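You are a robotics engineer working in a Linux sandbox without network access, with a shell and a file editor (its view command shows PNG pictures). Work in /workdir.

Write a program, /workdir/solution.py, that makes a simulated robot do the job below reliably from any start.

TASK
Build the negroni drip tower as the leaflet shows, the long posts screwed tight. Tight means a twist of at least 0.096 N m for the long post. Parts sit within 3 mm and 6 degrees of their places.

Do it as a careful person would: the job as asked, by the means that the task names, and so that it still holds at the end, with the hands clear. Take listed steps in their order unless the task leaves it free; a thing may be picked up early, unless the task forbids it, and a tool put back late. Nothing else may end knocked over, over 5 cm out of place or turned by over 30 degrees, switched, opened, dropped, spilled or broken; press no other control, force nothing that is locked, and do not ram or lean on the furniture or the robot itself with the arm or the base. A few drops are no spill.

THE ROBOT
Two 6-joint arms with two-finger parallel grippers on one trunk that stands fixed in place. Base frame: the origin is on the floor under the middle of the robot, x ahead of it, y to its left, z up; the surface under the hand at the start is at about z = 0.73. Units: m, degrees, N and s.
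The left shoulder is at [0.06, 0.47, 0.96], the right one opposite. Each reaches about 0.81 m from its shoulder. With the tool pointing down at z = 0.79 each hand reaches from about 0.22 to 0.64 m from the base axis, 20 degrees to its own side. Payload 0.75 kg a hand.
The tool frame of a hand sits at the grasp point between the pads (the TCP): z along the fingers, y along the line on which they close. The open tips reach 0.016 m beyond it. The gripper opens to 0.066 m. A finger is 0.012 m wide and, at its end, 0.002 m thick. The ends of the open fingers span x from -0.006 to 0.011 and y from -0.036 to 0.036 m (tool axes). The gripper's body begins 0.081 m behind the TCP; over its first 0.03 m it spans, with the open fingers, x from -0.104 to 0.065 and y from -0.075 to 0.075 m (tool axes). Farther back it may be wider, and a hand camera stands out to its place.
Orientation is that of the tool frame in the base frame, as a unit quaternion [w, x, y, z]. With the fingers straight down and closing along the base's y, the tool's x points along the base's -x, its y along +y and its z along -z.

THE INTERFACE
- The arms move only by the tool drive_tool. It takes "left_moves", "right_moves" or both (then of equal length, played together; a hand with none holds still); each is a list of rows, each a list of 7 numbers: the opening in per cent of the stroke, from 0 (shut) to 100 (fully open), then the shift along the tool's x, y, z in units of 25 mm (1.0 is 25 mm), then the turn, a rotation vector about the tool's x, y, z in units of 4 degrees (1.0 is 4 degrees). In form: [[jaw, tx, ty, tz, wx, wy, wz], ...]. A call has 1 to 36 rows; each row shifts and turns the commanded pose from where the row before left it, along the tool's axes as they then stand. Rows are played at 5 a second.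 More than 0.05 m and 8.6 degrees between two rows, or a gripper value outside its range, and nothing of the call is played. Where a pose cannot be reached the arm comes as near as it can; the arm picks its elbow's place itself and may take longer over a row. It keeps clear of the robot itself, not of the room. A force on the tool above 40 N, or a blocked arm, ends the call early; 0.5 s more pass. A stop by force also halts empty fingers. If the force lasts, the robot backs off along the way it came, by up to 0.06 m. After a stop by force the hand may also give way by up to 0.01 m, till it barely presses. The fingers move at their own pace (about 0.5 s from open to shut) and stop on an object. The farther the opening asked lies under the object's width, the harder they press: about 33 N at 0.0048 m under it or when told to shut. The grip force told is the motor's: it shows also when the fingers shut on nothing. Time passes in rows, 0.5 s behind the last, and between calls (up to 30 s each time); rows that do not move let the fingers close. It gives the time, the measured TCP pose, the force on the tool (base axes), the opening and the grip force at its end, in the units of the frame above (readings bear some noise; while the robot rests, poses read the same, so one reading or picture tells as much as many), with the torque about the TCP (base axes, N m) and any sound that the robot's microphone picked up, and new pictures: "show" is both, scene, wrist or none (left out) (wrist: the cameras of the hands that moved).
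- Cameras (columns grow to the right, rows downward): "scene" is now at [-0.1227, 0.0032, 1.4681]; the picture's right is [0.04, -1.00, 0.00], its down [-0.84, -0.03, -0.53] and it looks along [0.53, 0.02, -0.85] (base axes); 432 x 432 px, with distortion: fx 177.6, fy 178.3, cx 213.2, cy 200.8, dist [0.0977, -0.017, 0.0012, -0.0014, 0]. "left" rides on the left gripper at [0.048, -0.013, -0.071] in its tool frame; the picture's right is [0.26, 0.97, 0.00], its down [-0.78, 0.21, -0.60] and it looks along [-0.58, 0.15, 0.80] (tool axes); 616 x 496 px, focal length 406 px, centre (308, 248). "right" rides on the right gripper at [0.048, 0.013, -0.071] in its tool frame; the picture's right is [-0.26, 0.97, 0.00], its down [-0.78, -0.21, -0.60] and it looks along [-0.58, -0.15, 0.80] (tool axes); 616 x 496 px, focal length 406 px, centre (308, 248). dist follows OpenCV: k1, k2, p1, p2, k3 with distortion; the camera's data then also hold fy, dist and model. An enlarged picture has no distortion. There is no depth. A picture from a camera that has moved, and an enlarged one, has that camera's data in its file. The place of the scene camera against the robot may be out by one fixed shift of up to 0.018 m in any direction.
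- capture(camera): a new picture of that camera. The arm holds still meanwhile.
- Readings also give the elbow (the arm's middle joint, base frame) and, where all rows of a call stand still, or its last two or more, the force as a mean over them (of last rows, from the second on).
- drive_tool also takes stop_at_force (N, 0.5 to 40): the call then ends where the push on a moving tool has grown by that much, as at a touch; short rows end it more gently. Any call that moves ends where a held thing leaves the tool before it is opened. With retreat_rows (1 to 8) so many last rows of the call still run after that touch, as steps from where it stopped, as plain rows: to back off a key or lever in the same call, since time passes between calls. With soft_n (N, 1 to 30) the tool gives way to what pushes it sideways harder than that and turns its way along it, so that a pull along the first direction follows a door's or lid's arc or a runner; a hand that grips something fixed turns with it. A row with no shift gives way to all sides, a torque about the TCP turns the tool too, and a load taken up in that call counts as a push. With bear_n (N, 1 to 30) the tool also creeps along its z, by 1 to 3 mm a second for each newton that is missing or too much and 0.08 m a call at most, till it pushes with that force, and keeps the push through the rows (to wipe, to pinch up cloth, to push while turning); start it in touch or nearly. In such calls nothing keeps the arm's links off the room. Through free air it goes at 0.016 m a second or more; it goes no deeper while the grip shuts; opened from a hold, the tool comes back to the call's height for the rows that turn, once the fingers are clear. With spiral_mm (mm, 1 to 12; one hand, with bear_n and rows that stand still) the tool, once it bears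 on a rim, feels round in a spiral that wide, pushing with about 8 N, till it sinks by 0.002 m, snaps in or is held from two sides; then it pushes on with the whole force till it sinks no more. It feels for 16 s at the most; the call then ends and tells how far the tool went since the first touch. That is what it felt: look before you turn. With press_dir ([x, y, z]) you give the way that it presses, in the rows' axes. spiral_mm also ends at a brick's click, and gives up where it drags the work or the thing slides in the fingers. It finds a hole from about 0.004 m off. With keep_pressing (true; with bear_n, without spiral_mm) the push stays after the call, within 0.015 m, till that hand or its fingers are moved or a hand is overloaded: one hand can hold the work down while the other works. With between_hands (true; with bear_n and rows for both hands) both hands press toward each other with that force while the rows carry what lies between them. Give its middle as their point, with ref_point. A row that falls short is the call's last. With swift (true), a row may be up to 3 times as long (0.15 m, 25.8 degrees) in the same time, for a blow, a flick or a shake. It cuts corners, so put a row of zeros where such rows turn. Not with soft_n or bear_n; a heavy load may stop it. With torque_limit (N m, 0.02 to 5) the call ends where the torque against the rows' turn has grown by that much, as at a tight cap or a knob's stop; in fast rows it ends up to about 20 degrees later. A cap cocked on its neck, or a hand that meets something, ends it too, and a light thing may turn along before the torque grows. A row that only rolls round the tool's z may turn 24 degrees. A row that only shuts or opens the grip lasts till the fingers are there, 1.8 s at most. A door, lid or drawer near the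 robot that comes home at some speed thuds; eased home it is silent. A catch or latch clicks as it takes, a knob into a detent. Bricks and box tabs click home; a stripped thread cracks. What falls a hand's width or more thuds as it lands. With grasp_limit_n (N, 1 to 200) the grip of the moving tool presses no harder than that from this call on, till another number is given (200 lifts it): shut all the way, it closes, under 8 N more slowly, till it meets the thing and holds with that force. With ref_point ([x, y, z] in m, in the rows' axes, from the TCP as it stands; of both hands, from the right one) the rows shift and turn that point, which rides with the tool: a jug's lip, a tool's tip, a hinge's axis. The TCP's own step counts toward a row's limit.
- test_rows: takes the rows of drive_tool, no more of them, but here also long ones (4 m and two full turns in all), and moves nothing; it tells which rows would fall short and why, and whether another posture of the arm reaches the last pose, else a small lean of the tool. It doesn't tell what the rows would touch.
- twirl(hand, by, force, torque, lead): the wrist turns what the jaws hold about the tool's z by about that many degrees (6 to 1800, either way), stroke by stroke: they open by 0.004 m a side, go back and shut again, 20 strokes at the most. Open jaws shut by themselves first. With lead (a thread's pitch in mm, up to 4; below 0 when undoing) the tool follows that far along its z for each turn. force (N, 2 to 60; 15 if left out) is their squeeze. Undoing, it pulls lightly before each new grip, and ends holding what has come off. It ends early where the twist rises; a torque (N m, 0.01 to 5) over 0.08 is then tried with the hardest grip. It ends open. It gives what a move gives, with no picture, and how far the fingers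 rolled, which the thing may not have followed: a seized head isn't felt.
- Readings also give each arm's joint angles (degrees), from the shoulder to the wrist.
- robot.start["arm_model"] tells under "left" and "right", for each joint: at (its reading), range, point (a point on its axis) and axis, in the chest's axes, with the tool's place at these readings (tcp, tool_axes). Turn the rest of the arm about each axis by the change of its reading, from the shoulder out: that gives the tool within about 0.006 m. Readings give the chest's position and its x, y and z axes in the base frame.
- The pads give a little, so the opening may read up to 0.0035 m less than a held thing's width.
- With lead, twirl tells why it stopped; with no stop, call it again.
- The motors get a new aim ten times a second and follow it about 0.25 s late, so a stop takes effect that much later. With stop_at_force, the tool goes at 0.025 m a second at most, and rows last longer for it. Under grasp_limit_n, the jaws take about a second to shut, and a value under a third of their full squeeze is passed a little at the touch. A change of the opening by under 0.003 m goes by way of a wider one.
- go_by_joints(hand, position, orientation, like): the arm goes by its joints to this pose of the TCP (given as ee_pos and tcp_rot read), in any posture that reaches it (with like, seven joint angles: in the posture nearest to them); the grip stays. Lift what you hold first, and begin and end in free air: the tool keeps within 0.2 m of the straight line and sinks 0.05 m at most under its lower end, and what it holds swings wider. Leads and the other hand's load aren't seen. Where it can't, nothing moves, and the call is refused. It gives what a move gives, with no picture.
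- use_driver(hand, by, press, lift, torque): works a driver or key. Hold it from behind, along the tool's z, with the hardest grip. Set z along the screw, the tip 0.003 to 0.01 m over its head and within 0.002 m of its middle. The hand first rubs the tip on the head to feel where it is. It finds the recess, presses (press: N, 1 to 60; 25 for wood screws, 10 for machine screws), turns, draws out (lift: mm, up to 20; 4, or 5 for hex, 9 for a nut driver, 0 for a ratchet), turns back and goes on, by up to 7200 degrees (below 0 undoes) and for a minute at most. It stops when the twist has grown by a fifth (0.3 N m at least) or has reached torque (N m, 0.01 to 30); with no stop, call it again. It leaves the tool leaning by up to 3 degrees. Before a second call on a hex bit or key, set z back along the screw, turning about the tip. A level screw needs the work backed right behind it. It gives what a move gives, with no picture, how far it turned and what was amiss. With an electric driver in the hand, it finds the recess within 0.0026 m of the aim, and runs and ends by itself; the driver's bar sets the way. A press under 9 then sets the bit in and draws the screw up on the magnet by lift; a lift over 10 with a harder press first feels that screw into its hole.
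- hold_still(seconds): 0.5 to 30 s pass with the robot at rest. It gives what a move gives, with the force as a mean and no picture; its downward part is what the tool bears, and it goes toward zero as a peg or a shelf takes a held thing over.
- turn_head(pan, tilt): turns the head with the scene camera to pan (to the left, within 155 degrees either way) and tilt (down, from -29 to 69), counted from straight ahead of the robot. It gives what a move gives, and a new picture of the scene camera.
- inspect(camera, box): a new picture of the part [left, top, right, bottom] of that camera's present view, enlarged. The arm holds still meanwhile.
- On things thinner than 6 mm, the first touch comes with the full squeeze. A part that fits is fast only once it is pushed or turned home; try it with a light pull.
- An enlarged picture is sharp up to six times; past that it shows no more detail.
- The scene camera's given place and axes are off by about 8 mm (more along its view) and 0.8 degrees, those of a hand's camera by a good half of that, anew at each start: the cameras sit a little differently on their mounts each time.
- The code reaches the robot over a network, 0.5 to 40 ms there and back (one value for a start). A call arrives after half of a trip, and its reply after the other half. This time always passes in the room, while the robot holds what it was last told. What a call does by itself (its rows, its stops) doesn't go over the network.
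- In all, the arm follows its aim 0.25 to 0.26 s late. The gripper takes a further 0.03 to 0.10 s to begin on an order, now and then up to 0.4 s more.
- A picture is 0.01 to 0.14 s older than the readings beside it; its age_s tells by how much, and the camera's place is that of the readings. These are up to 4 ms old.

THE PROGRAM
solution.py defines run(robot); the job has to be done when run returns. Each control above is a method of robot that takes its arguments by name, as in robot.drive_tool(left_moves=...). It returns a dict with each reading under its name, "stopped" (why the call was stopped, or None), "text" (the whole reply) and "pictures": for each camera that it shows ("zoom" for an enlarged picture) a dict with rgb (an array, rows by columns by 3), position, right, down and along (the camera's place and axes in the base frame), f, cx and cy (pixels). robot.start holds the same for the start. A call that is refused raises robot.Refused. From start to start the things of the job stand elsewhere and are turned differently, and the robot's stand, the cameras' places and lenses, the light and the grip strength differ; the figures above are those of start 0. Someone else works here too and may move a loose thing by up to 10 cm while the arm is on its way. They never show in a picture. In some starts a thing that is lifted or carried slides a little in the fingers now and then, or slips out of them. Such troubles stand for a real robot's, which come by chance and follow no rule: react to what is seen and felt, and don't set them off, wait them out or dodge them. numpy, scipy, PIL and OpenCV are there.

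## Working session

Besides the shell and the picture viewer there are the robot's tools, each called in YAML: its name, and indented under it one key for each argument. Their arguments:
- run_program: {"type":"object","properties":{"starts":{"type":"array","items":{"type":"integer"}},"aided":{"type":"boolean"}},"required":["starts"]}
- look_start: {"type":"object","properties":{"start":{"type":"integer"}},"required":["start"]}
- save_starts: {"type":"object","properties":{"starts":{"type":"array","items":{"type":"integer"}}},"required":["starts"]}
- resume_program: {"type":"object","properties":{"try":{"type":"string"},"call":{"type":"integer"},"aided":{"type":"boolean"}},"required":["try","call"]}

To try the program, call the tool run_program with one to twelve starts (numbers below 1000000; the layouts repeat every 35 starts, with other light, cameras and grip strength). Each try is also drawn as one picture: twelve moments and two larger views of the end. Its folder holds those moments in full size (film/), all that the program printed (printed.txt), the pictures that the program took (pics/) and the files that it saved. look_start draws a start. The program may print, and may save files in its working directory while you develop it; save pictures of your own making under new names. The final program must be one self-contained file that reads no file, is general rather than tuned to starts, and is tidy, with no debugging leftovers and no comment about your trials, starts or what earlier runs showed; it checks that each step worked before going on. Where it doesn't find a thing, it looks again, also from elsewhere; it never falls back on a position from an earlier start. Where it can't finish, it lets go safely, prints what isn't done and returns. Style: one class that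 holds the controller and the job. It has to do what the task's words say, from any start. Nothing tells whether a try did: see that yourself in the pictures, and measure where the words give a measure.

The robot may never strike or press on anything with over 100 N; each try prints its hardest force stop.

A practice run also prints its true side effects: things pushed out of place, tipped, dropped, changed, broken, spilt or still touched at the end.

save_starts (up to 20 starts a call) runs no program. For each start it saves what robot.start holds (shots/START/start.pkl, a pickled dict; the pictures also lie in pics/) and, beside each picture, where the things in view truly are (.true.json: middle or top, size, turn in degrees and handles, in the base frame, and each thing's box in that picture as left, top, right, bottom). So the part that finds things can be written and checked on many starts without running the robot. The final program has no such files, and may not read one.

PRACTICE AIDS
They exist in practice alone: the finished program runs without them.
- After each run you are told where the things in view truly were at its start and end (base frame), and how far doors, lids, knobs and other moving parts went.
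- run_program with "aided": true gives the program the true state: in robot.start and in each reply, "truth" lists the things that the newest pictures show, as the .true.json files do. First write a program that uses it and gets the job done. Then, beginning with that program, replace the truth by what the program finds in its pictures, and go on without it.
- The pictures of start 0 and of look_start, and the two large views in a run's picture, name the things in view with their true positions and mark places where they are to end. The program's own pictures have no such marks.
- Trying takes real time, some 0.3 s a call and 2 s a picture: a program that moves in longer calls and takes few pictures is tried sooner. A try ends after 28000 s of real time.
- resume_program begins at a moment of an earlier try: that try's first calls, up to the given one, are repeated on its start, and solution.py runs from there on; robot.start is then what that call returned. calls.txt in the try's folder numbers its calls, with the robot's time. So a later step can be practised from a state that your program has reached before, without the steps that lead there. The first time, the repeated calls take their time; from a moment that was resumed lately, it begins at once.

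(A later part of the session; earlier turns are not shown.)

```bash
cd /workdir && cat src/e_survey.py
```

```text
    # ------------------------------------------------------------ finding things

    def enlarge(self, middle):
        """An enlarged picture of the scene camera about a sight line, given by its slopes to the right and down."""
        lens, square = self.scene.lens, np.dot(middle, middle)
        k1, k2 = lens["dist"][:2]
        pixel = np.array(middle) * (1 + k1 * square + k2 * square ** 2) * lens["f"] + (lens["cx"], lens["cy"])
        reach = int(TILE * (1 + 2 * k1 * square) * lens["f"]) + 1
        pixel = np.clip(pixel, reach, np.array(lens["rgb"].shape[1::-1]) - reach).astype(int)
        return self.robot.inspect(camera="scene", box=np.r_[pixel - reach, pixel + reach].tolist())["pictures"]["zoom"]

    def panorama(self):
        """A sharp view of the whole table, put together from enlarged pictures of the scene camera."""
        for hand in SIDE:
            self.park(hand)
        self.scene.lens = self.robot.turn_head(pan=0, tilt=50)["pictures"]["scene"]
        self.view_of("scene", self.scene.lens)
        extent = project(Record(f=1.0, centre=0.0), self.scene.given, WORKSPACE)
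        low, high, f = extent.min(0), extent.max(0), 950.0
        size = tuple(((high - low) * f).astype(int))
        total, weights = np.zeros((size[1], size[0], 3), np.float32), np.full((size[1], size[0], 1), 1e-20, np.float32)
        middles = [np.linspace(a + TILE, b - TILE, int(np.ceil((b - a - 2 * TILE) / (1.8 * TILE))) + 1)
                   for a, b in zip(low, high)]
        for middle in itertools.product(*middles):
            tile = self.enlarge(middle)
            scale = f / tile["f"]
            warp = np.c_[scale * np.eye(2), -low * f - scale * (np.array([tile["cx"], tile["cy"]]) - 0.5)]
            window = np.outer(*(np.bartlett(count) ** 4 for count in tile["rgb"].shape[:2]))
            weight = cv2.warpAffine(window.astype(np.float32), warp, size)[..., None]
            total += weight * cv2.warpAffine(tile["rgb"], warp, size, flags=cv2.INTER_CUBIC, borderMode=cv2.BORDER_REPLICATE)
            weights += weight
        rgb = np.round(total / weights).astype(np.uint8)
        return Record(camera="scene", rgb=rgb, image=colours(rgb), f=f, centre=-low * f)

    def over_table(self, points):
        """How far points lie inside the edge of the table, as far as the scene camera shows it."""
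        camera = self.locate_camera("scene")[0]
        rays = self.table_rays @ camera[:3, :3].T
        corners = camera[:3, 3] + rays * (TABLE - camera[2, 3]) / np.minimum(rays[:, 2:], -1e-3)
        sides = ConvexHull(corners[:, :2]).equations
        return -(points[..., :2] @ sides[:, :2].T + sides[:, 2]).max(-1)

    def sort_colours(self, view):
        """Gives a view its material maps, less what the known things explain."""
        view.materials = material_maps(view.image)
        if view.camera == "scene":
            contours = cv2.findContours(cv2.erode((view.materials["table"] > 0.9).astype(np.uint8), np.ones((5, 5))),
                                        cv2.RETR_EXTERNAL, cv2.CHAIN_APPROX_SIMPLE)[0]
            large = np.vstack([contour for contour in contours if cv2.contourArea(contour) > 5000])
            corners = cv2.approxPolyDP(cv2.convexHull(large), 2, True)[:, 0]
            self.table_rays = np.c_[(corners - view.centre) / view.f, np.ones(len(corners))]
            table = cv2.fillConvexPoly(np.zeros(view.image.shape[:2], np.float32), corners, 1)
            for material in ("paper", "steel", "china", "glass"):
                view.materials[material] *= table
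        view.unexplained = {material: suited.copy() for material, suited in view.materials.items()}
        for name in self.known(but=["shelf rest"]):
            if self.in_view(view, name):
                self.explain(view, name)

    def explain(self, view, name):
        """Wipes a found thing out of the maps, so that no search starts within it."""
        form = self.things[name].shape
        pixels = project(view, self.locate_camera(view.camera)[0], apply(self.where(name), form.body.points))
        outline = cv2.convexHull(np.clip(pixels, -9999, 9999).astype(np.int32))
        region = cv2.dilate(cv2.fillConvexPoly(np.zeros(view.image.shape[:2], np.uint8), outline, 1), np.ones((5, 5))) > 0
        its_own = region & (cv2.dilate(view.materials[form.material], np.ones((3, 3))) > 0.5)
        for material, suited in view.unexplained.items():
            if material == form.material or {material, form.material} <= {"dark wood", "copper", "brass", "steel"}:
                suited[region] = 0
            elif "glass" not in (material, form.material):
                suited[its_own] = 0

    def seeds(self, view, form, floor):
        """Places on the floor where the picture has much of a shape's material."""
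        camera = self.locate_camera(view.camera)[0]
        xs, ys = np.meshgrid(np.arange(160, 880, 3.0), np.arange(-720, 600, 3.0))
        points = np.stack([xs, ys, 0 * xs + floor + form.level], axis=-1)
        seen = sample(np.pad(view.unexplained[form.material], 1), project(view, camera, points) + 1)
        seen *= ((points - camera[:3, 3]) @ camera[:3, 2] > 30) & ((self.over_table(points) > 0) | (xs < 230))
        screens = [(PLATE, np.eye(4))] + ([] if self.things["leaflet"].lost else
                                          [(SHAPES["leaflet"].body, inverse(self.where("leaflet")))])
        for body, back in screens:
            seen *= ~behind(body, apply(back, camera[:3, 3]), apply(back, points.reshape(-1, 3)), 6.0).reshape(xs.shape)
        much, result = cv2.GaussianBlur(seen, (0, 0), min(form.radius / 7, 20)), []
        while len(result) < (12 if form.glass else 6) and much.max() > 0.1:
            row, column = np.unravel_index(much.argmax(), much.shape)
            result.append(points[row, column] * (1, 1, 0) + floor * UP)
            cv2.circle(much, (int(column), int(row)), int(form.radius / (3 if form.round and not form.glass else 4) + 3), 0, -1)
        return result

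    def sweep(self, view, name, seed, rests, colours):
        """Tries a thing in each resting pose all round a place. Gives the best score and pose."""
        thing, camera = self.things[name], self.locate_camera(view.camera)[0]
        form, scale = thing.shape, view.f / norm(seed - camera[:3, 3])
        reach = 0.4 * form.radius + 9
        steps = np.linspace(-reach, reach, 31)
        offsets = np.array([(x, y) for x in steps for y in steps if np.hypot(x, y) <= reach], np.float32)
        middle, margin = project(view, camera, seed + form.centre * UP), 1.35 * scale * (reach + form.radius)
        low = np.maximum(middle - margin, 0).astype(int)
        high = np.minimum(middle + margin, view.image.shape[1::-1]).astype(int)
        if (high - low).min() < 12:
            return 0.0, None
        crop = np.s_[low[1]:high[1], low[0]:high[0]]
        maps = edge_maps(view.image[crop], min(scale, CLOSE_UP), 3 if form.glass else 1)
        field = np.pad(spread(maps, max(1.0, 0.9 * scale * (steps[1] - steps[0]))), ((0, 0), (1, 1), (1, 1)))
        material = np.pad(colours[form.material][crop], 1)

        def pixels_of(points):
            pixels = [project(view, camera, points + step) for step in (0, (1, 0, 0), (0, 1, 0))]
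            at = pixels[0] - low + 1.5 + np.tensordot(offsets, np.array(pixels[1:]) - pixels[0], 1)
            at = np.clip(at, 0, high - low + 1).astype(int)
            return at[..., 1], at[..., 0]

        best = 0.0, None
        for rest in rests:
            thing.frame = shift(*seed) @ rest
            colour = np.ones(1) if form.glass else material[pixels_of(apply(thing.frame, form.inside))].mean(1)
            outline = self.outline(view, name, occlusion=form.round) if colour.max() > 0.3 else None
            if outline and len(outline.points) >= (60 if form.glass else 15):
                planes = map_index(self.trace(view, outline).normals, outline.looks)
                edges = field[(planes, *pixels_of(apply(thing.frame, outline.points)))].mean(1)
                scores = 2 * edges * (0.6 + 0.4 * outline.share) * np.minimum(colour / (0.7 if form.round else 0.9), 1)
                if scores.max() > best[0]:
                    best = scores.max(), shift(*offsets[scores.argmax()]) @ thing.frame
        return best

    def nearness(self, name, frame, others):
        """The distance from a thing at this pose to the nearest of the others; below 0 where they overlap."""
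        points, result = apply(frame, self.things[name].shape.points), 99.0
        for other in others:
            body, local = self.things[other].shape.body, apply(inverse(self.where(other)), points)
            result = min(result, (local @ body.planes[:, :3].T + body.planes[:, 3]).max(1).min())
        return result

    def known(self, but=()):
        return [name for name, thing in self.things.items() if not thing.lost and name not in but]

    def lose(self, name):
        """Takes a thing as lost. Where it was last is the first place to look."""
        thing = self.things[name]
        thing.hints = [self.where(name), *thing.hints[:2]]
        self.put(name, self.where(name), np.zeros(6))
        thing.lost = True

    def miss(self, name):
        self.lose(name)
        raise Failure(f"the {name} is not where it was")

    def accept(self, view, name, frame):
        """Takes a thing as found. Where it touches another, it may lean on it or stand on it."""
        form, hints = self.things[name].shape, self.things[name].hints
        if not form.round and hints and frame[:3, 0] @ hints[0][:3, 0] < 0:
            frame = frame @ turn(2, np.pi)
        propped = form.round and self.nearness(name, frame, self.known()) < 3
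        lying = 10 * DEG < tilt_of(frame) < 170 * DEG
        lean = (5 if propped or lying else 0.2) * DEG
        spin = 8 * DEG if lying or not form.round or name == "valve" else 0
        self.put(name, frame, [lean, lean, spin, 30, 30, 9 if propped else 2 if lying else 0.2])
        self.observe(view, [name], least=0, most=2.5 + form.radius / 40)
        if name in ("chamber", "reservoir") and lying:
            self.tell_ends(view, name)
        self.explain(view, name)

    def tell_ends(self, view, name):
        """Turns a lying glass end for end where need be: from the side, its shoulder is darker than its mouth."""
        frame, camera = self.where(name), self.locate_camera(view.camera)[0]
        mouth, shoulder = self.things[name].shape.pieces[0].rims[:2]
        eye = apply(inverse(frame), camera[:3, 3]) - UP * (mouth[1] + shoulder[1]) / 2

        def darkness(radius, height, _):
            points = ring(radius, height, 2)[0]
            points = points[points @ unit(eye * (1, 1, 0)) > 10] + np.arange(-5, 5.1, 0.5)[:, None, None] * UP
            across = sample(view.image[..., 0], project(view, camera, apply(frame, points)))
            return np.median(np.median(across, axis=0) - across.min(0))

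        if view.camera in SIDE and abs(unit(eye)[2]) < 0.26 and darkness(*mouth) > 1.3 * darkness(*shoulder):
            self.put(name, frame @ shift(z=mouth[1] + shoulder[1]) @ turn(0, np.pi), [2 * DEG] * 3 + [2] * 3)
            self.observe(view, [name], least=0)

    def candidates(self, view, name, wanted, near):
        """Scores and poses for a lost thing: near a given pose, else where it has been and anywhere in the view."""
        form = self.things[name].shape
        yaws = {"leaflet": range(-126, -54, 3), "long block": range(0, 360, 3), "rack": range(0, 360, 3),
                "valve": range(0, 360, 10)}.get(name, [0] if form.round else range(0, 180, 3))
        finds, seeds = [], []
        colours = {form.material: np.maximum(view.materials[form.material], 0.0 if near is None else 0.5)}
        self.forget(self.things[name].index, np.zeros(6))
        for hint in self.things[name].hints if near is None else [near]:
            seeds.append(apply(hint, form.centre) * (1, 1, 0) + TABLE * UP)
            foot = seeds[-1] * (1, 1, 0) + UP * apply(hint, form.points)[:, 2].min()
            rests = [shift(*-foot) @ hint @ turn(2, spin * DEG) for spin in (yaws if form.round else range(-12, 13, 3))]
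            finds.append(self.sweep(view, name, foot, rests, colours))
        if near is None:
            seeds += self.seeds(view, form, TABLE + (RAIL if name in SHELVES and not seeds else 0))
            colours = view.unexplained
        finds += [self.sweep(view, name, seed, [resting(form, 0, yaw * DEG) for yaw in yaws], colours) for seed in seeds]
        if form.round and sum(score > 0.8 for score, _ in finds) < wanted:
            rests = [resting(form, tilt, yaw * DEG) for tilt in leanings(form.pieces[0].profile)
                     for yaw in range(0, 360, 12 if tilt < 3 else 360)]
            finds += [self.sweep(view, name, seed, rests, colours) for seed in seeds]
        least = 0.27 if (form.glass or name == "leaflet") and view.camera == "scene" else 0.38
        return [(score * (1 if tilt_of(frame) < 0.2 else 0.85 if name in TIPPY else 0.55), form, frame)
                for score, frame in finds if score > least]

    def find(self, view, names, near=None):
        """Looks for those of these things that are lost, and accepts the clearest finds first."""
        lost, finds = [name for name in names if self.things[name].lost], []
        for name in lost:
            twins = [other for other in lost if self.things[other].kind == self.things[name].kind]
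            if name == twins[0] or self.things[name].hints:
                finds += self.candidates(view, name, len(twins), near)
        for score, form, frame in sorted(finds, key=lambda entry: -entry[0]):
            name = next((name for name in lost if self.things[name].lost and self.things[name].shape is form), None)
            rivals = [other for other in self.known() if other in lost or self.things[other].shape is form
                      or self.things[other].shape.glass and form.glass
                      or self.things[other].shape.round and self.things[other].parent is None]
            if name and self.nearness(name, frame, rivals) > -7:
                self.accept(view, name, frame)

    def unload_rack(self, view):
        """From here on the rack and its four posts count as things of their own."""
        rack = self.things["rack"]
        rack.kind, rack.shape = "rack", SHAPES["rack"]
        for name, (x, z) in RACKED.items():
            self.put(name, self.where("rack") @ shift(x, 0, z), [0.3 * DEG, 0.3 * DEG, 0, 2, 2, 0.2])
        for name, support in self.observe(view, [*RACKED, "rack"], least=0.5).items():
            if name in RACKED and support is not None and support < 0.5:
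                self.lose(name)
        self.sort_colours(view)

    def find_all(self, view):
        """Looks for everything that is lost in one view, from the large things to the small."""
        for names in (["leaflet"], ["base", "pale shelf", "long block"], ["rack"]):
            self.find(view, names)
        if self.things["rack"].kind == "full rack" and not self.things["rack"].lost:
            self.unload_rack(view)
        for names in (["dark shelf", "small block"], [*RACKED],
                      ["spreader", "basket", "lid", "funnel", "valve", "finial 1", "finial 2"],
                      ["flask", "chamber", "reservoir"]):
            self.find(view, names)
        if self.things["shelf rest"].lost and not any(self.things[name].lost for name in SHELVES):
            dark, pale = (self.where(name) for name in SHELVES)
            middle = (dark[:3, 3] + pale[:3, 3]) / 2 - RAIL * UP
            self.put("shelf rest", pose(dark[:3, :3], middle), [0, 0, 2 * DEG, 8, 8, 0.2])
            self.observe(view, ["shelf rest"], most=4)

    def examine(self, name):
        """Finds a loose part afresh from close by, till two views agree on its pose. Else it is lost again."""
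        thing, form, last_way = self.things[name], self.things[name].shape, -UP
        for _ in range(4):
            before = self.where(name)
            lying = tilt_of(before) > 70 * DEG
            best_angle = np.pi / 2 if lying else (40 if form.glass else 20 if name == "valve" else 30) * DEG

            def merit(way):
                return 0.3 * way[2] - abs(np.arccos(way @ before[:3, 2]) - best_angle) - max(0, 0.35 - norm(way - last_way))

            view = self.look_at(apply(before, form.inside[:12]), merit, name)
            last_way = unit(self.locate_camera(view.camera)[0][:3, 3] - before[:3, 3])
            thing.lost = True
            self.sort_colours(view)
            self.find(view, [name], near=before)
            if thing.lost:
                return
            change = inverse(before) @ self.where(name)
            knob_stays = name != "valve" or abs(yaw_of(change)) < 12 * DEG
            if norm(apply(change, form.centre) - form.centre) < 5 and tilt_of(change) < 8 * DEG and knob_stays:
                return

    def find_label(self):
        """Finds out which of the base's long sides bears the brass label."""
        contrast = {}
        for side in (-1, 1):
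            points = apply(self.where("base"), [(x, 60 * side, z) for x in range(-60, 61, 3) for z in (10, 13, 16)])
            way = self.where("base")[:3, :3] @ unit(np.array([0, side, 1.0]))
            view = self.look_at(points, lambda toward: -norm(toward - way), "base")
            camera, along = self.locate_camera(view.camera)[0], np.abs(np.repeat(range(-60, 61, 3), 3))
            seen = ~np.any(self.hidden(view, camera[:3, 3], points, "base"), axis=0)
            yellow = sample(view.image[..., 2] - view.image[..., 1], project(view, camera, points)[None])[0]
            middle, ends = yellow[seen & (along <= 30)], yellow[seen & (along > 41)]
            contrast[side] = np.median(middle) - np.median(ends) if min(len(middle), len(ends)) > 8 else 0.22
            if contrast[side] > 0.35:
                break
        self.label_side = max(contrast, key=contrast.get)

    def missing(self):
        return [name for name in ("base", *SEATS) if self.things[name].lost]

    def scan(self):
        """Searches the table with the hands' cameras, first where the lost things were last."""
        places = [np.array([x, y, TABLE]) for x in (250, 450, 620) for y in range(-510, 400, 170)]
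        hints = [hint[:3, 3] for name in self.missing() for hint in self.things[name].hints[:1]]
        for place in sorted(places, key=lambda place: min([norm(place - hint) for hint in hints], default=place[0])):
            lost = self.missing()
            if not lost:
                return
            view = self.look_at(place[None] + 30 * UP, lambda way: -abs(way[2] - 0.87), distances=(270, 320))
            self.sort_colours(view)
            self.find_all(view)
            self.examine_all(lost)

    def examine_all(self, names):
        for name in sorted(names, key=lambda name: self.where(name)[1, 3]):
            thing = self.things[name]
            racked = name in RACKED and tilt_of(self.where(name)) < 3 * DEG and self.nearness(name, self.where(name), ["rack"]) < 3
            if not thing.lost and thing.shape.round and not racked:
                self.examine(name)

    def survey(self):
        """Checks that all loose things are where they were, and finds those that are not."""
        view = self.panorama()
        for name in self.known(but=FIXTURES):
            thing = self.things[name]
            if thing.parent is None and self.outline(view, name).share > 0.6:
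                if (self.observe(view, [name], least=0.9)[name] or 0.0) < (0.2 if thing.shape.glass else 0.4):
                    self.lose(name)
        self.sort_colours(view)
        for _ in range(2):
            lost = self.missing()
            self.find_all(view)
            if not self.calibrated and not self.things["base"].lost:
                for hand in SIDE:
                    self.calibrate(hand)
                self.calibrated = True
            self.examine_all(lost)
        self.scan()
        if self.missing():
            raise Failure("not found: " + ", ".join(self.missing()))
```

```bash
cd /workdir && cat src/f_plans.py src/g_job.py src/z_run.py
```

```text
    # ------------------------------------------------------------ planning ahead

    def seat_of(self, name):
        """A part's goal in the tower. The valve's knob has to face the label, and the shelves lie along the base."""
        x, z, depth = SEATS[name]
        yaws = [90 * self.label_side] if name == "valve" else range(0, 360, 15 if self.things[name].shape.round else 180)
        return Record(parent="base", depth=depth,
                      frames=[self.where("base") @ shift(x, 0, z) @ turn(2, yaw * DEG) for yaw in yaws])

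    def waiting(self):
        """The parts that are not in the tower yet, in the leaflet's order."""
        return [name for name in SEATS if self.things[name].parent != "base"]

    def cost_later(self, name, start):
        """How hard a part's step will be from this pose, with the tower at its site and built up to that step."""
        state, waiting = self.saved(), self.waiting()
        if self.site is not None:
            self.put("base", self.site, np.zeros(6))
        for earlier in waiting[:waiting.index(name)]:
            self.put(earlier, shift(SEATS[earlier][0], 0, SEATS[earlier][1]), np.zeros(6), "base")
        plan = self.plan_move(name, start, self.seat_of(name))
        self.restore(state)
        return plan.cost if plan else np.inf

    def over_post(self, hand, base, x):
        """The tool pose at which a hand grips the long post at x from above, at the start of a stroke."""
        q = self.joints_at(hand, shift(*apply(base, (x, 0, SCREWED_HOME + 115))) @ turn(1, np.pi))
        return self.locate_tool(hand, np.append(q[:5], -SIDE[hand] * STROKE / 2))[0]

    def screwing_hand(self, base, x):
        """How awkward it is to screw in the post at x, and the better hand for it."""
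        options = []
        for hand in SIDE:
            tool = self.over_post(hand, base, x)
            if norm((tool[:3, 3] - apply(base, (x, 0, 0)))[:2]) < 1:
                options.append((self.strain(hand, tool @ turn(2, STROKE / 2), LIFT)[0], hand))
        return min(options, default=(np.inf, None))

    def swept_by(self, start, end):
        """The room that the base takes up on a straight way between two poses."""
        outline = SHAPES["base"].body.points * (1, 1, 8)
        return hull(np.vstack([apply(start, outline), apply(end, outline)]))

    def clouds(self, names):
        return {name: surround([cloud(apply(self.where(name), self.things[name].shape.points))]) for name in names}

    def in_the_way(self, site, clouds):
        """Those of the things that would come too near the base on its way to a site, or there."""
        base = self.where("base")
        bodies = self.swept_by(base, base), self.swept_by(base, site), self.swept_by(site, site)
        gaps = {name: [body_gaps(body, np.eye(4), around)[0] for body in bodies] for name, around in clouds.items()}
        return [name for name, (now, on_the_way, there) in gaps.items()
                if on_the_way < min(now - 1, 11) or there < min(14, now + 14 * (norm(site - base).max() > 1))]

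    def choose_site(self):
        """Chooses where to drag the base, so that the arms reach all of the tower and few parts have to make room."""
        base, options = self.where("base"), []
        fixed = [name for name in self.known() if name in (*FIXTURES, *SHELVES, *RACKED)]
        fixed, loose = self.clouds(fixed), self.clouds(self.known(but=["base", *fixed]))
        for x, y in [base[:2, 3], *itertools.product(range(260, 530, 14), range(-200, 220, 14))]:
            site = pose(base[:3, :3], (x, y, base[2, 3]))
            cost = sum(self.screwing_hand(site, hole)[0] for hole in (-SPAN, SPAN))
            if cost < np.inf and self.over_table(apply(site, SHAPES["base"].body.points)).min() > 6:
                if not self.in_the_way(site, fixed):
                    cost += sum((max(0, from_shoulder(hand, site[:3, 3])[0] - 540) / 45) ** 2 for hand in SIDE)
                    options.append((cost + 1.2 * len(self.in_the_way(site, loose)) + (norm(site - base).max() > 1), site))
        best, tried = (np.inf, None), []
        for cost, self.site in sorted(options, key=lambda option: option[0]):
            if cost < best[0] and len(tried) < 25 and all(norm(self.site - other).max() > 18 for other in tried):
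                tried.append(self.site)
                for name in ("pale shelf", "dark shelf", *RACKED):
                    if cost < best[0]:
                        cost += min(self.cost_later(name, self.where(name)), 25) / (1 if name in SHELVES else 3)
                best = min(best, (cost, self.site), key=lambda option: option[0])
        self.site = best[1]
        if self.site is None:
            raise Failure("there is no place for the tower within reach")

    def free_spots(self, name):
        """Places on the table where a part could wait, the handiest first."""
        form, base = self.things[name].shape, self.where("base")
        site = base if self.site is None else self.site
        bodies = [(self.things[other].shape.body, inverse(self.where(other))) for other in self.known(but=[name])]
        bodies.append((self.swept_by(base, site), np.eye(4)))
        spots = np.array(list(itertools.product(range(240, 660, 12), range(-640, 600, 12), [TABLE])))
        probes = spots[:, None] + UP * np.array([8, 22, 45, 75])[:, None]
        room = np.min([(apply(back, probes) @ body.planes[:, :3].T + body.planes[:, 3]).max(2).min(1)
                       for body, back in bodies], axis=0) - norm(form.points[:, :2]).max()
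        reaches = [from_shoulder(hand, spots)[0] for hand in SIDE if from_shoulder(hand, self.where(name)[:3, 3])[0] < 770]
        costs = (np.min([np.square((reach - 430) / 90) for reach in reaches or [0 * room]], axis=0)
                 + np.square(np.maximum(45 - room, 0) / 18) + np.square(np.maximum(200 - norm(spots - site[:3, 3]), 0) / 60)
                 + np.square(np.maximum(110 - self.over_table(spots), 0) / 45))
        chosen = []
        for k in np.argsort(costs):
            if room[k] > 14 and len(chosen) < 24 and all(norm(spots[k] - spots[other]) > 55 for other in chosen):
                if self.over_table(spots[k]) > form.radius + 15:
                    chosen.append(k)
        return spots[chosen]

    def plan_relocation(self, name):
        """The cost and the goal of the best move to a spot from which the part's own step is possible."""
        form, now = self.things[name].shape, self.where(name)
        upright = tilt_of(now) < 15 * DEG
        best = np.inf, None
        for tilt in [0] if upright else [0, *(tilt for tilt in leanings(form.pieces[0].profile) if tilt < 2.2)]:
            any_yaw = form.round and tilt == 0 and name != "valve"
            for count, spot in enumerate(self.free_spots(name)):
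                if best[0] < 6 + 2 * count:
                    return best
                frames = [shift(*spot) @ resting(form, tilt, yaw * DEG) for yaw in range(0, 360, 15)]
                if not self.plan_move(name, now, Record(parent=None, depth=0, frames=frames)):
                    continue
                for choice in [frames] if any_yaw else [[frame] for frame in frames[::3]]:
                    goal = Record(parent=None, depth=0, frames=choice)
                    plan = self.plan_move(name, now, goal)
                    if plan and plan.cost < best[0]:
                        best = min(best, (plan.cost + self.cost_later(name, choice[0]), goal), key=lambda option: option[0])
        return best

    def resting_on(self, name):
        """The waiting parts that stand on this one."""
        bottoms = {other: apply(self.where(other), self.things[other].shape.points)[:, 2].min() for other in self.waiting()}
        return [other for other, bottom in bottoms.items()
                if bottom > bottoms[name] + 7 and self.nearness(other, self.where(other), [name]) < 3.5]

    # ------------------------------------------------------------ the job

    def place(self, name, goal):
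        """Sets a held thing into its goal and lets go of it. Gives the view after that."""
        hand = self.things[name].parent
        seat = self.hover(name, goal)
        for attempt in range(7):
            aside = 1.6 * (attempt > 1) * np.array([np.cos(2.4 * attempt), np.sin(2.4 * attempt)])
            swing = (8 if self.things[name].shape.round else 0.8) * DEG * (attempt > 0 or name not in ON_VALVE)
            height = self.lower(name, goal, seat, aside, swing)
            if height < (3 if goal.parent else 4):
                if not goal.parent:
                    seat[:2, 3] = self.where(name)[:2, 3]
                self.release(hand, goal.parent, seat)
                return self.hand_view(hand)
            self.slide(hand, shift(z=goal.depth + 16 - height) @ self.where(hand), free=False)
        raise Failure(f"the {name} does not go into its place")

    def set_aside(self, name, goal):
        """Sets a held thing on the table and makes sure how it lies."""
        view = self.place(name, goal)
        self.doubt(name, [1 * DEG, 1 * DEG, 4 * DEG, 2, 2, 0.3])
        if (self.study(view, [name])[name] or 0.0) < 0.7 or tilt_of(self.where(name)) > 15 * DEG:
            self.examine(name)
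        if self.things[name].lost:
            self.miss(name)

    def relocate(self, name, worth=np.inf):
        """Moves a part to a free spot, if that and its step from there cost less than this. Gives whether it did."""
        for other in self.resting_on(name):
            self.relocate(other)
        cost, goal = self.plan_relocation(name)
        if cost >= worth:
            return False
        plan = self.plan_move(name, self.where(name), goal)
        self.pick(name, plan)
        self.set_aside(name, goal)
        return True

    def free_up(self, name):
        """Moves away the nearest loose neighbour that can be moved. Gives whether there was one."""
        loose = [other for other in self.waiting() if other not in (name, *SHELVES, *RACKED)]
        gaps = {other: self.nearness(name, self.where(name), [other]) for other in loose}
        return any(self.relocate(other) for other in sorted(loose, key=gaps.get) if gaps[other] < 70)

    def plan_hook(self):
        """The hand, and its tool pose against the base's position, that drags the base to its site most easily."""
        base, best = self.where("base"), (np.inf, None, None)
        for hand in SIDE:
            around = self.surroundings(hand, but=["base"], parked=True)
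            bearing = from_shoulder(hand, base[:3, 3])[1]
            for lean, swing, roll in itertools.product((0, 10, 20, 30, 38, 45), (0, -15, 15, -30, 30), (0, 90, -90, 180)):
                if lean <= (45, 10, 25)[abs(roll) // 90] and (lean or not swing) and (abs(roll) != 90 or not lean):
                    hook = (turn(2, bearing + swing * DEG) @ shift(z=RECESS + 5 * np.sin(lean * DEG))
                            @ turn(1, np.pi - lean * DEG) @ turn(2, roll * DEG) @ shift(-PAD_X, 0, -PAD_TIP))
                    stops = [self.strain(hand, shift(*between(base, self.site, part)[:3, 3]) @ hook, LIFT)
                             for part in np.linspace(0, 1, 5)]
                    cost = (lean / 28) ** 2 + sum(strain for strain, _ in stops) / 3
                    if cost < best[0]:
                        cost += sum(self.crowding(hand, readings, 52, around) for _, readings in stops) / 3
                        best = min(best, (cost, hand, hook), key=lambda option: option[0])
        if best[1] is None:
            raise Failure("the base cannot be dragged")
        return best[1:]

    def drag(self):
        """Spreads the fingers in the base's recess and pulls the base to its site."""
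        hand, hook = self.plan_hook()
        arm = self.arms[hand]

        def tool(height):
            return shift(*self.where("base")[:3, 3] + height * UP) @ hook

        self.park(OTHER[hand])
        arm.jaw = 40
        self.travel(hand, self.joints_at(hand, tool(45)))
        self.look_before(hand, "base")
        self.slide(hand, tool(12), pace=6)
        self.settle(hand, tool(11), tolerance=1.2)
        aim = tool(-3)
        self.slide(hand, aim, pace=3, free=False)
        self.set_jaw(hand, OPEN)
        start, share = self.where(hand)[:3, 3], 1.0
        way = self.site[:3, 3] - self.where("base")[:3, 3]
        for _ in range(4 if arm.gap < 60 else 0):
            rest = (start + way - self.where(hand)[:3, 3]) * (1, 1, 0)
            if norm(rest) > 4:
                aim, last = shift(*share * rest) @ aim, aim
                self.follow(hand, self.line(hand, last, aim, 8), free=False)
                share = 0.8
        self.follow(hand, [arm.q], free=False)
        moved = (self.where(hand)[:3, 3] - start) * (1, 1, 0)
        self.put("base", shift(*moved) @ self.where("base"), [0, 0, 6 * DEG, 4, 4, 0])
        self.set_jaw(hand, 40)
        self.slide(hand, shift(z=55) @ self.where(hand), free=False)
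        view = self.look_at(self.where("base")[None, :3, 3], lambda way: way[2], "base", (260, 320))
        if (self.observe(view, ["base"])["base"] or 0.0) < 0.42:
            self.miss("base")

    def bring_base(self):
        """Brings the base to where both arms can work on it, moving aside what is in its way."""
        self.choose_site()
        for _ in range(3):
            if norm(self.site[:3, 3] - self.where("base")[:3, 3]) > 12:
                for name in self.in_the_way(self.site, self.clouds(self.waiting())):
                    if not (self.relocate(name) or self.free_up(name) and self.relocate(name)):
                        raise Failure(f"the {name} cannot be moved out of the base's way")
                self.drag()
        self.site = self.where("base")

    def look_ahead(self, names):
        """Moves those of the parts that the growing tower would put out of reach. Gives those still awkward."""
        awkward = []
        for name in [name for name in self.waiting() if name in names]:
            cost = self.cost_later(name, self.where(name))
            if cost > AWKWARD and name not in (*SHELVES, *RACKED) and not self.relocate(name, worth=cost - 6):
                awkward += [name] if cost == np.inf else []
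        return awkward

    def misfit(self, name):
        """How far a part is from its seat; 1 is as much as will do."""
        x, z, _ = SEATS[name]
        error = inverse(self.where("base") @ shift(x, 0, z)) @ self.where(name)
        yaw = (wrap(yaw_of(error) - 90 * DEG * self.label_side) if name == "valve"
               else 0 if self.things[name].shape.round else wrap(yaw_of(error), np.pi))
        loose = 3 if self.things[name].kind == "long post" else 1
        return max(norm(error[:2, 3]) / 2.5, abs(error[2, 3]) / 2.5 / loose, tilt_of(error) / (4 * DEG) / loose,
                   abs(yaw) / (4 * DEG))

    def check_seat(self, name, view=None):
        """Makes sure that a part sits in its seat, with a new look where the given view leaves a doubt."""
        thing, (x, z, _) = self.things[name], SEATS[name]
        yaw = yaw_of(inverse(self.where("base")) @ self.where(name))
        seat = shift(x, 0, z) @ turn(2, yaw if thing.shape.round else yaw - wrap(yaw, np.pi))
        spin = 4 * DEG if name == "valve" else 0
        for _ in range(2):
            self.put(name, seat, [1.5 * DEG, 1.5 * DEG, spin, 0.8, 0.8, 2.0], "base")
            if view is None:
                facing = self.where(name)[:3, 0] * (name == "valve")
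                view = self.look_at(apply(self.where(name), thing.shape.inside[:12]),
                                    lambda way: 0.3 * way @ facing - abs(way[2] - 0.7), name)
            seen, view = (self.check_tower(view)[name] or 0.0) >= 0.42, None
            if seen and self.misfit(name) < 1:
                break
        if not seen:
            self.miss(name)
        if self.misfit(name) >= 1 and thing.reseated < 2:
            thing.reseated += 1
            self.put(name, self.where(name), [1 * DEG, 1 * DEG, spin, 1, 1, 1])
        else:
            self.put(name, seat, [0.3 * DEG, 0.3 * DEG, spin / 2, 0.4, 0.4, 0.2], "base")

    def install(self, name):
        """Takes a part to its seat, after moving what hinders that."""
        for other in self.resting_on(name):
            self.relocate(other)
        for _ in range(4):
            plan = self.plan_move(name, self.where(name), self.seat_of(name))
            if plan:
                self.pick(name, plan)
                return self.check_seat(name, self.place(name, self.seat_of(name)))
            if not self.relocate(name) and not self.free_up(name):
                break
        raise Failure(f"there is no way to bring the {name} to its place")

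    def roll(self, hand, angle):
        """Turns the wrist, clockwise seen from above and sinking a little. Gives the twist that it then bears."""
        arm = self.arms[hand]
        angles = np.linspace(0, angle, int(abs(angle) / (23 * DEG)) + 2)[1:]
        self.drive(hand, [shift(z=-0.4 * part) @ arm.command @ turn(2, part) for part in angles])
        return -arm.torque @ arm.read[:3, 2]

    def twist_post(self, hand):
        """Turns a gripped post till the stroke ends or the pads slip. Gives the twist at which they slip."""
        while (rest := STROKE / 2 - SIDE[hand] * self.arms[hand].q[5]) > 8 * DEG:
            if self.roll(hand, min(rest, 45 * DEG)) > 0.1:
                twists = [self.roll(hand, 3 * DEG) for _ in range(5)]
                if np.mean(twists) > 0.11:
                    return np.mean(twists[1:] + [self.roll(hand, 2 * DEG) for _ in range(2)])
        return 0.0

    def screw_in(self, name):
        """Turns a long post home in strokes, till the pads slip on it with well over the twist asked for."""
        x = SEATS[name][0]
        hand = self.screwing_hand(self.where("base"), x)[1]
        if hand is None:
            raise Failure(f"the {name} is out of reach")
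        arm, squeeze = self.arms[hand], 20.0

        def height_left():
            self.doubt(name, [0.4 * DEG, 0.4 * DEG, 0, 0.2, 0.2, 1.5], pivot=(x, 0, RECESS))
            self.doubt("base", [0, 0, 1 * DEG, 1, 1, 0])
            self.check_tower(self.hand_view(hand))
            return self.grasp_of(name)[2, 3] - SCREWED_HOME

        self.park(OTHER[hand])
        arm.jaw = 38
        self.travel(hand, self.joints_at(hand, self.over_post(hand, self.where("base"), x) @ shift(z=-BACK)))
        for count in range(15):
            height_left()
            tool = self.over_post(hand, self.where("base"), x)
            if count == 0:
                self.slide(hand, tool, pace=8)
            self.settle(hand, tool, tolerance=0.9, tries=3)
            arm.jaw = 0
            self.drive(hand, [arm.command] * 3, grasp_limit_n=squeeze)
            if arm.gap < 14:
                self.miss(name)
            twist = self.twist_post(hand)
            arm.jaw = 38
            self.drive(hand, [arm.command] * 2, grasp_limit_n=200)
            if twist > TIGHT and height_left() < 2.5:
                self.put(name, shift(x, 0, SCREWED_HOME), [0.1 * DEG, 0.1 * DEG, 0, 0.15, 0.15, 0.15], "base")
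                self.things[name].tight = True
                self.slide(hand, self.where(hand) @ shift(z=-BACK), free=False)
                return
            if 0 < twist <= TIGHT or count > 8:
                squeeze += 4
            self.roll(hand, -SIDE[hand] * arm.q[5] - STROKE / 2)
        raise Failure(f"the {name} does not get tight")

    def undone(self):
        return [name for name in SEATS if self.things[name].parent != "base"
                or self.things[name].kind == "long post" and not self.things[name].tight]

    def work(self):
        """Takes stock, and does all that is still to do."""
        self.survey()
        if self.label_side is None:
            self.find_label()
        for name in self.waiting()[:1]:
            if self.misfit(name) < 2.5:
                self.check_seat(name)
        if len(self.waiting()) == len(SEATS):
            self.bring_base()
        self.site, awkward = self.where("base"), self.waiting()
        while self.undone():
            name = self.undone()[0]
            awkward = self.look_ahead(awkward)
            if name in self.waiting():
                self.install(name)
            else:
                self.screw_in(name)

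    def put_down(self, name):
        """Sets a held thing down on the table, upright if it can be."""
        form, hand = self.things[name].shape, self.things[name].parent
        around, grasp = self.surroundings(hand), inverse(self.grasp_of(name))
        for tilt in [0, *(leanings(form.pieces[0].profile) if form.round else ())]:
            for spot in self.free_spots(name):
                frames = [shift(*spot) @ resting(form, tilt, yaw * DEG) for yaw in range(0, 360, 15)]
                goal = Record(parent=None, depth=0, frames=frames)
                if self.plan_place(hand, self.arms[hand].width, grasp, goal, around)[0] < 30:
                    return self.set_aside(name, goal)
        raise Failure(f"there is no place to put the {name} down")

    def withdraw(self):
        """After a trouble: sees what the hands still hold, sets it down and gets them clear."""
        self.take(self.robot.hold_still(seconds=0.5))
        for hand, arm in self.arms.items():
            if arm.held and arm.gap < arm.width - 6:
                self.lose(arm.held)
                arm.held = None
            if np.abs(arm.q - PARKED).max() > 4 * DEG:
                self.renew_command(hand)
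                if not arm.held:
                    arm.jaw = min(arm.gap + 12, OPEN) if arm.gap < arm.jaw + 3 else min(arm.gap + 16, OPEN)
                    self.drive(hand, [arm.command] * 3, grasp_limit_n=200)
                tool = self.where(hand)
                away = shift(z=LIFT) @ tool if arm.held else tool @ shift(z=-BACK)
                if self.gaps(hand, arm.q, arm.gap, self.surroundings(hand), self.load(hand)).min() < 10:
                    self.slide(hand, away, pace=7, free=False)
            if arm.held:
                self.put_down(arm.held)
            self.park(hand)

    def build(self):
        """Does the job, taking stock anew after each trouble."""
        trouble = None
        for _ in range(MOST_TROUBLES):
            try:
                if trouble:
                    self.withdraw()
                self.work()
                self.withdraw()
                print("The tower is built.")
                return
            except (Failure, self.robot.Refused) as error:
                trouble = error
        try:
            self.withdraw()
        except (Failure, self.robot.Refused) as error:
            print("The hands are not clear:", error)
        print(f"Not done: {', '.join(self.undone())} ({trouble})")


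def run(robot):
    TowerBuilder(robot).build()
```

```bash
cd /workdir && cat dev/mk.sh dev/j1.py && ls dev && cat dev/x14.py && cat dev/ed.py
```

```text
#!/bin/bash
# usage: mk.sh main.py  -> solution.py with dev hooks
cd /workdir; cat src/[a-y]_*.py dev/hooks.py dev/$1 > solution.py; python3 -m py_compile solution.py
def run(robot):
    b=Dev(Spy(robot));t0=time.time()
    try: b.build()
    except Exception: say(traceback.format_exc());print(traceback.format_exc()[-400:])
    finish(b,t0)
c1.py
c2.py
c3.py
cal1.py
cal2.py
cal2b.py
cal3.py
cal4.py
e1.py
e2.py
e3.py
e4.py
ed.py
fake.py
fing.py
fr1.py
fr2.py
fr3.py
grip2.py
hooks.py
j1.py
kin.py
lg.sh
lib.py
lint.py
mk.sh
ov.py
p1.py
p2.py
p3.py
pl.py
plot.py
pnp0.py
prof.py
s1.py
s2.py
s3.py
s4.py
s5.py
s6.py
sheet.py
show3.py
show4.py
t1.py
t2.py
t3.py
t4.py
v1.py
v2.py
v3.py
v4.py
v5.py
v6.py
vis.py
vl.py
x1.py
x10.py
x11.py
x12.py
x13.py
x14.py
x2.py
x3.py
x4.py
x5.py
x6.py
x7.py
x8.py
x9.py
class X(Dev):
    def roll(s,hand,angle):
        r=TowerBuilder.roll(s,hand,angle);a=s.arms[hand]
        if not hasattr(s,'off'):
            s.robot.capture(camera='scene');s.off=s.where('base')[:3,3]-[t for t in s.robot.truth if t['kind']=='base'][0]['c'];s.off[2]=0
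        s.robot.inspect(camera='scene',box=[150,130,290,270])
        B=[t for t in s.robot.truth if t['kind']=='base'][0];T=s.where(hand)
        P=min([t for t in s.robot.truth if t['kind']=='long post'],key=lambda t:norm(t['c']+s.off-T[:3,3]))
        say('R %4.0f q %4.0f tw %6.3f sq %2.0f gap %4.1f'%(angle/DEG,a.q[5]/DEG,r,a.squeeze,a.gap),'F',a.force,'base',B['c'][:2],B['yaw'],'post',P['yaw'],P['c'][2],P['tilt'],'in tool',apply(inverse(T),P['c']+s.off+(0,0,40)).round(1),'old'*(P['n']<s.robot.n))
        return r
def run(robot):
    b=X(Spy(robot));reload(b,'030_start6/st/0287_screw_in.pkl')
    try: b.screw_in('long post 2')
    except Exception: say(traceback.format_exc()[-300:])
def sub(f,a,b,n=1):
    f=f if '/' in f else __import__('glob').glob(f'/workdir/src/{f}_*.py')[0]
    s=open(f).read();assert s.count(a)>=1,(f,a);assert n==0 or s.count(a)==1,('many',f,a);open(f,'w').write(s.replace(a,b))
def cut(f,a,b,new):
    "replace from the start of a up to (not including) b"
    f=f if '/' in f else __import__('glob').glob(f'/workdir/src/{f}_*.py')[0]
    s=open(f).read();i=s.index(a);j=s.index(b,i+1) if b else len(s);open(f,'w').write(s[:i]+new+s[j:])
```

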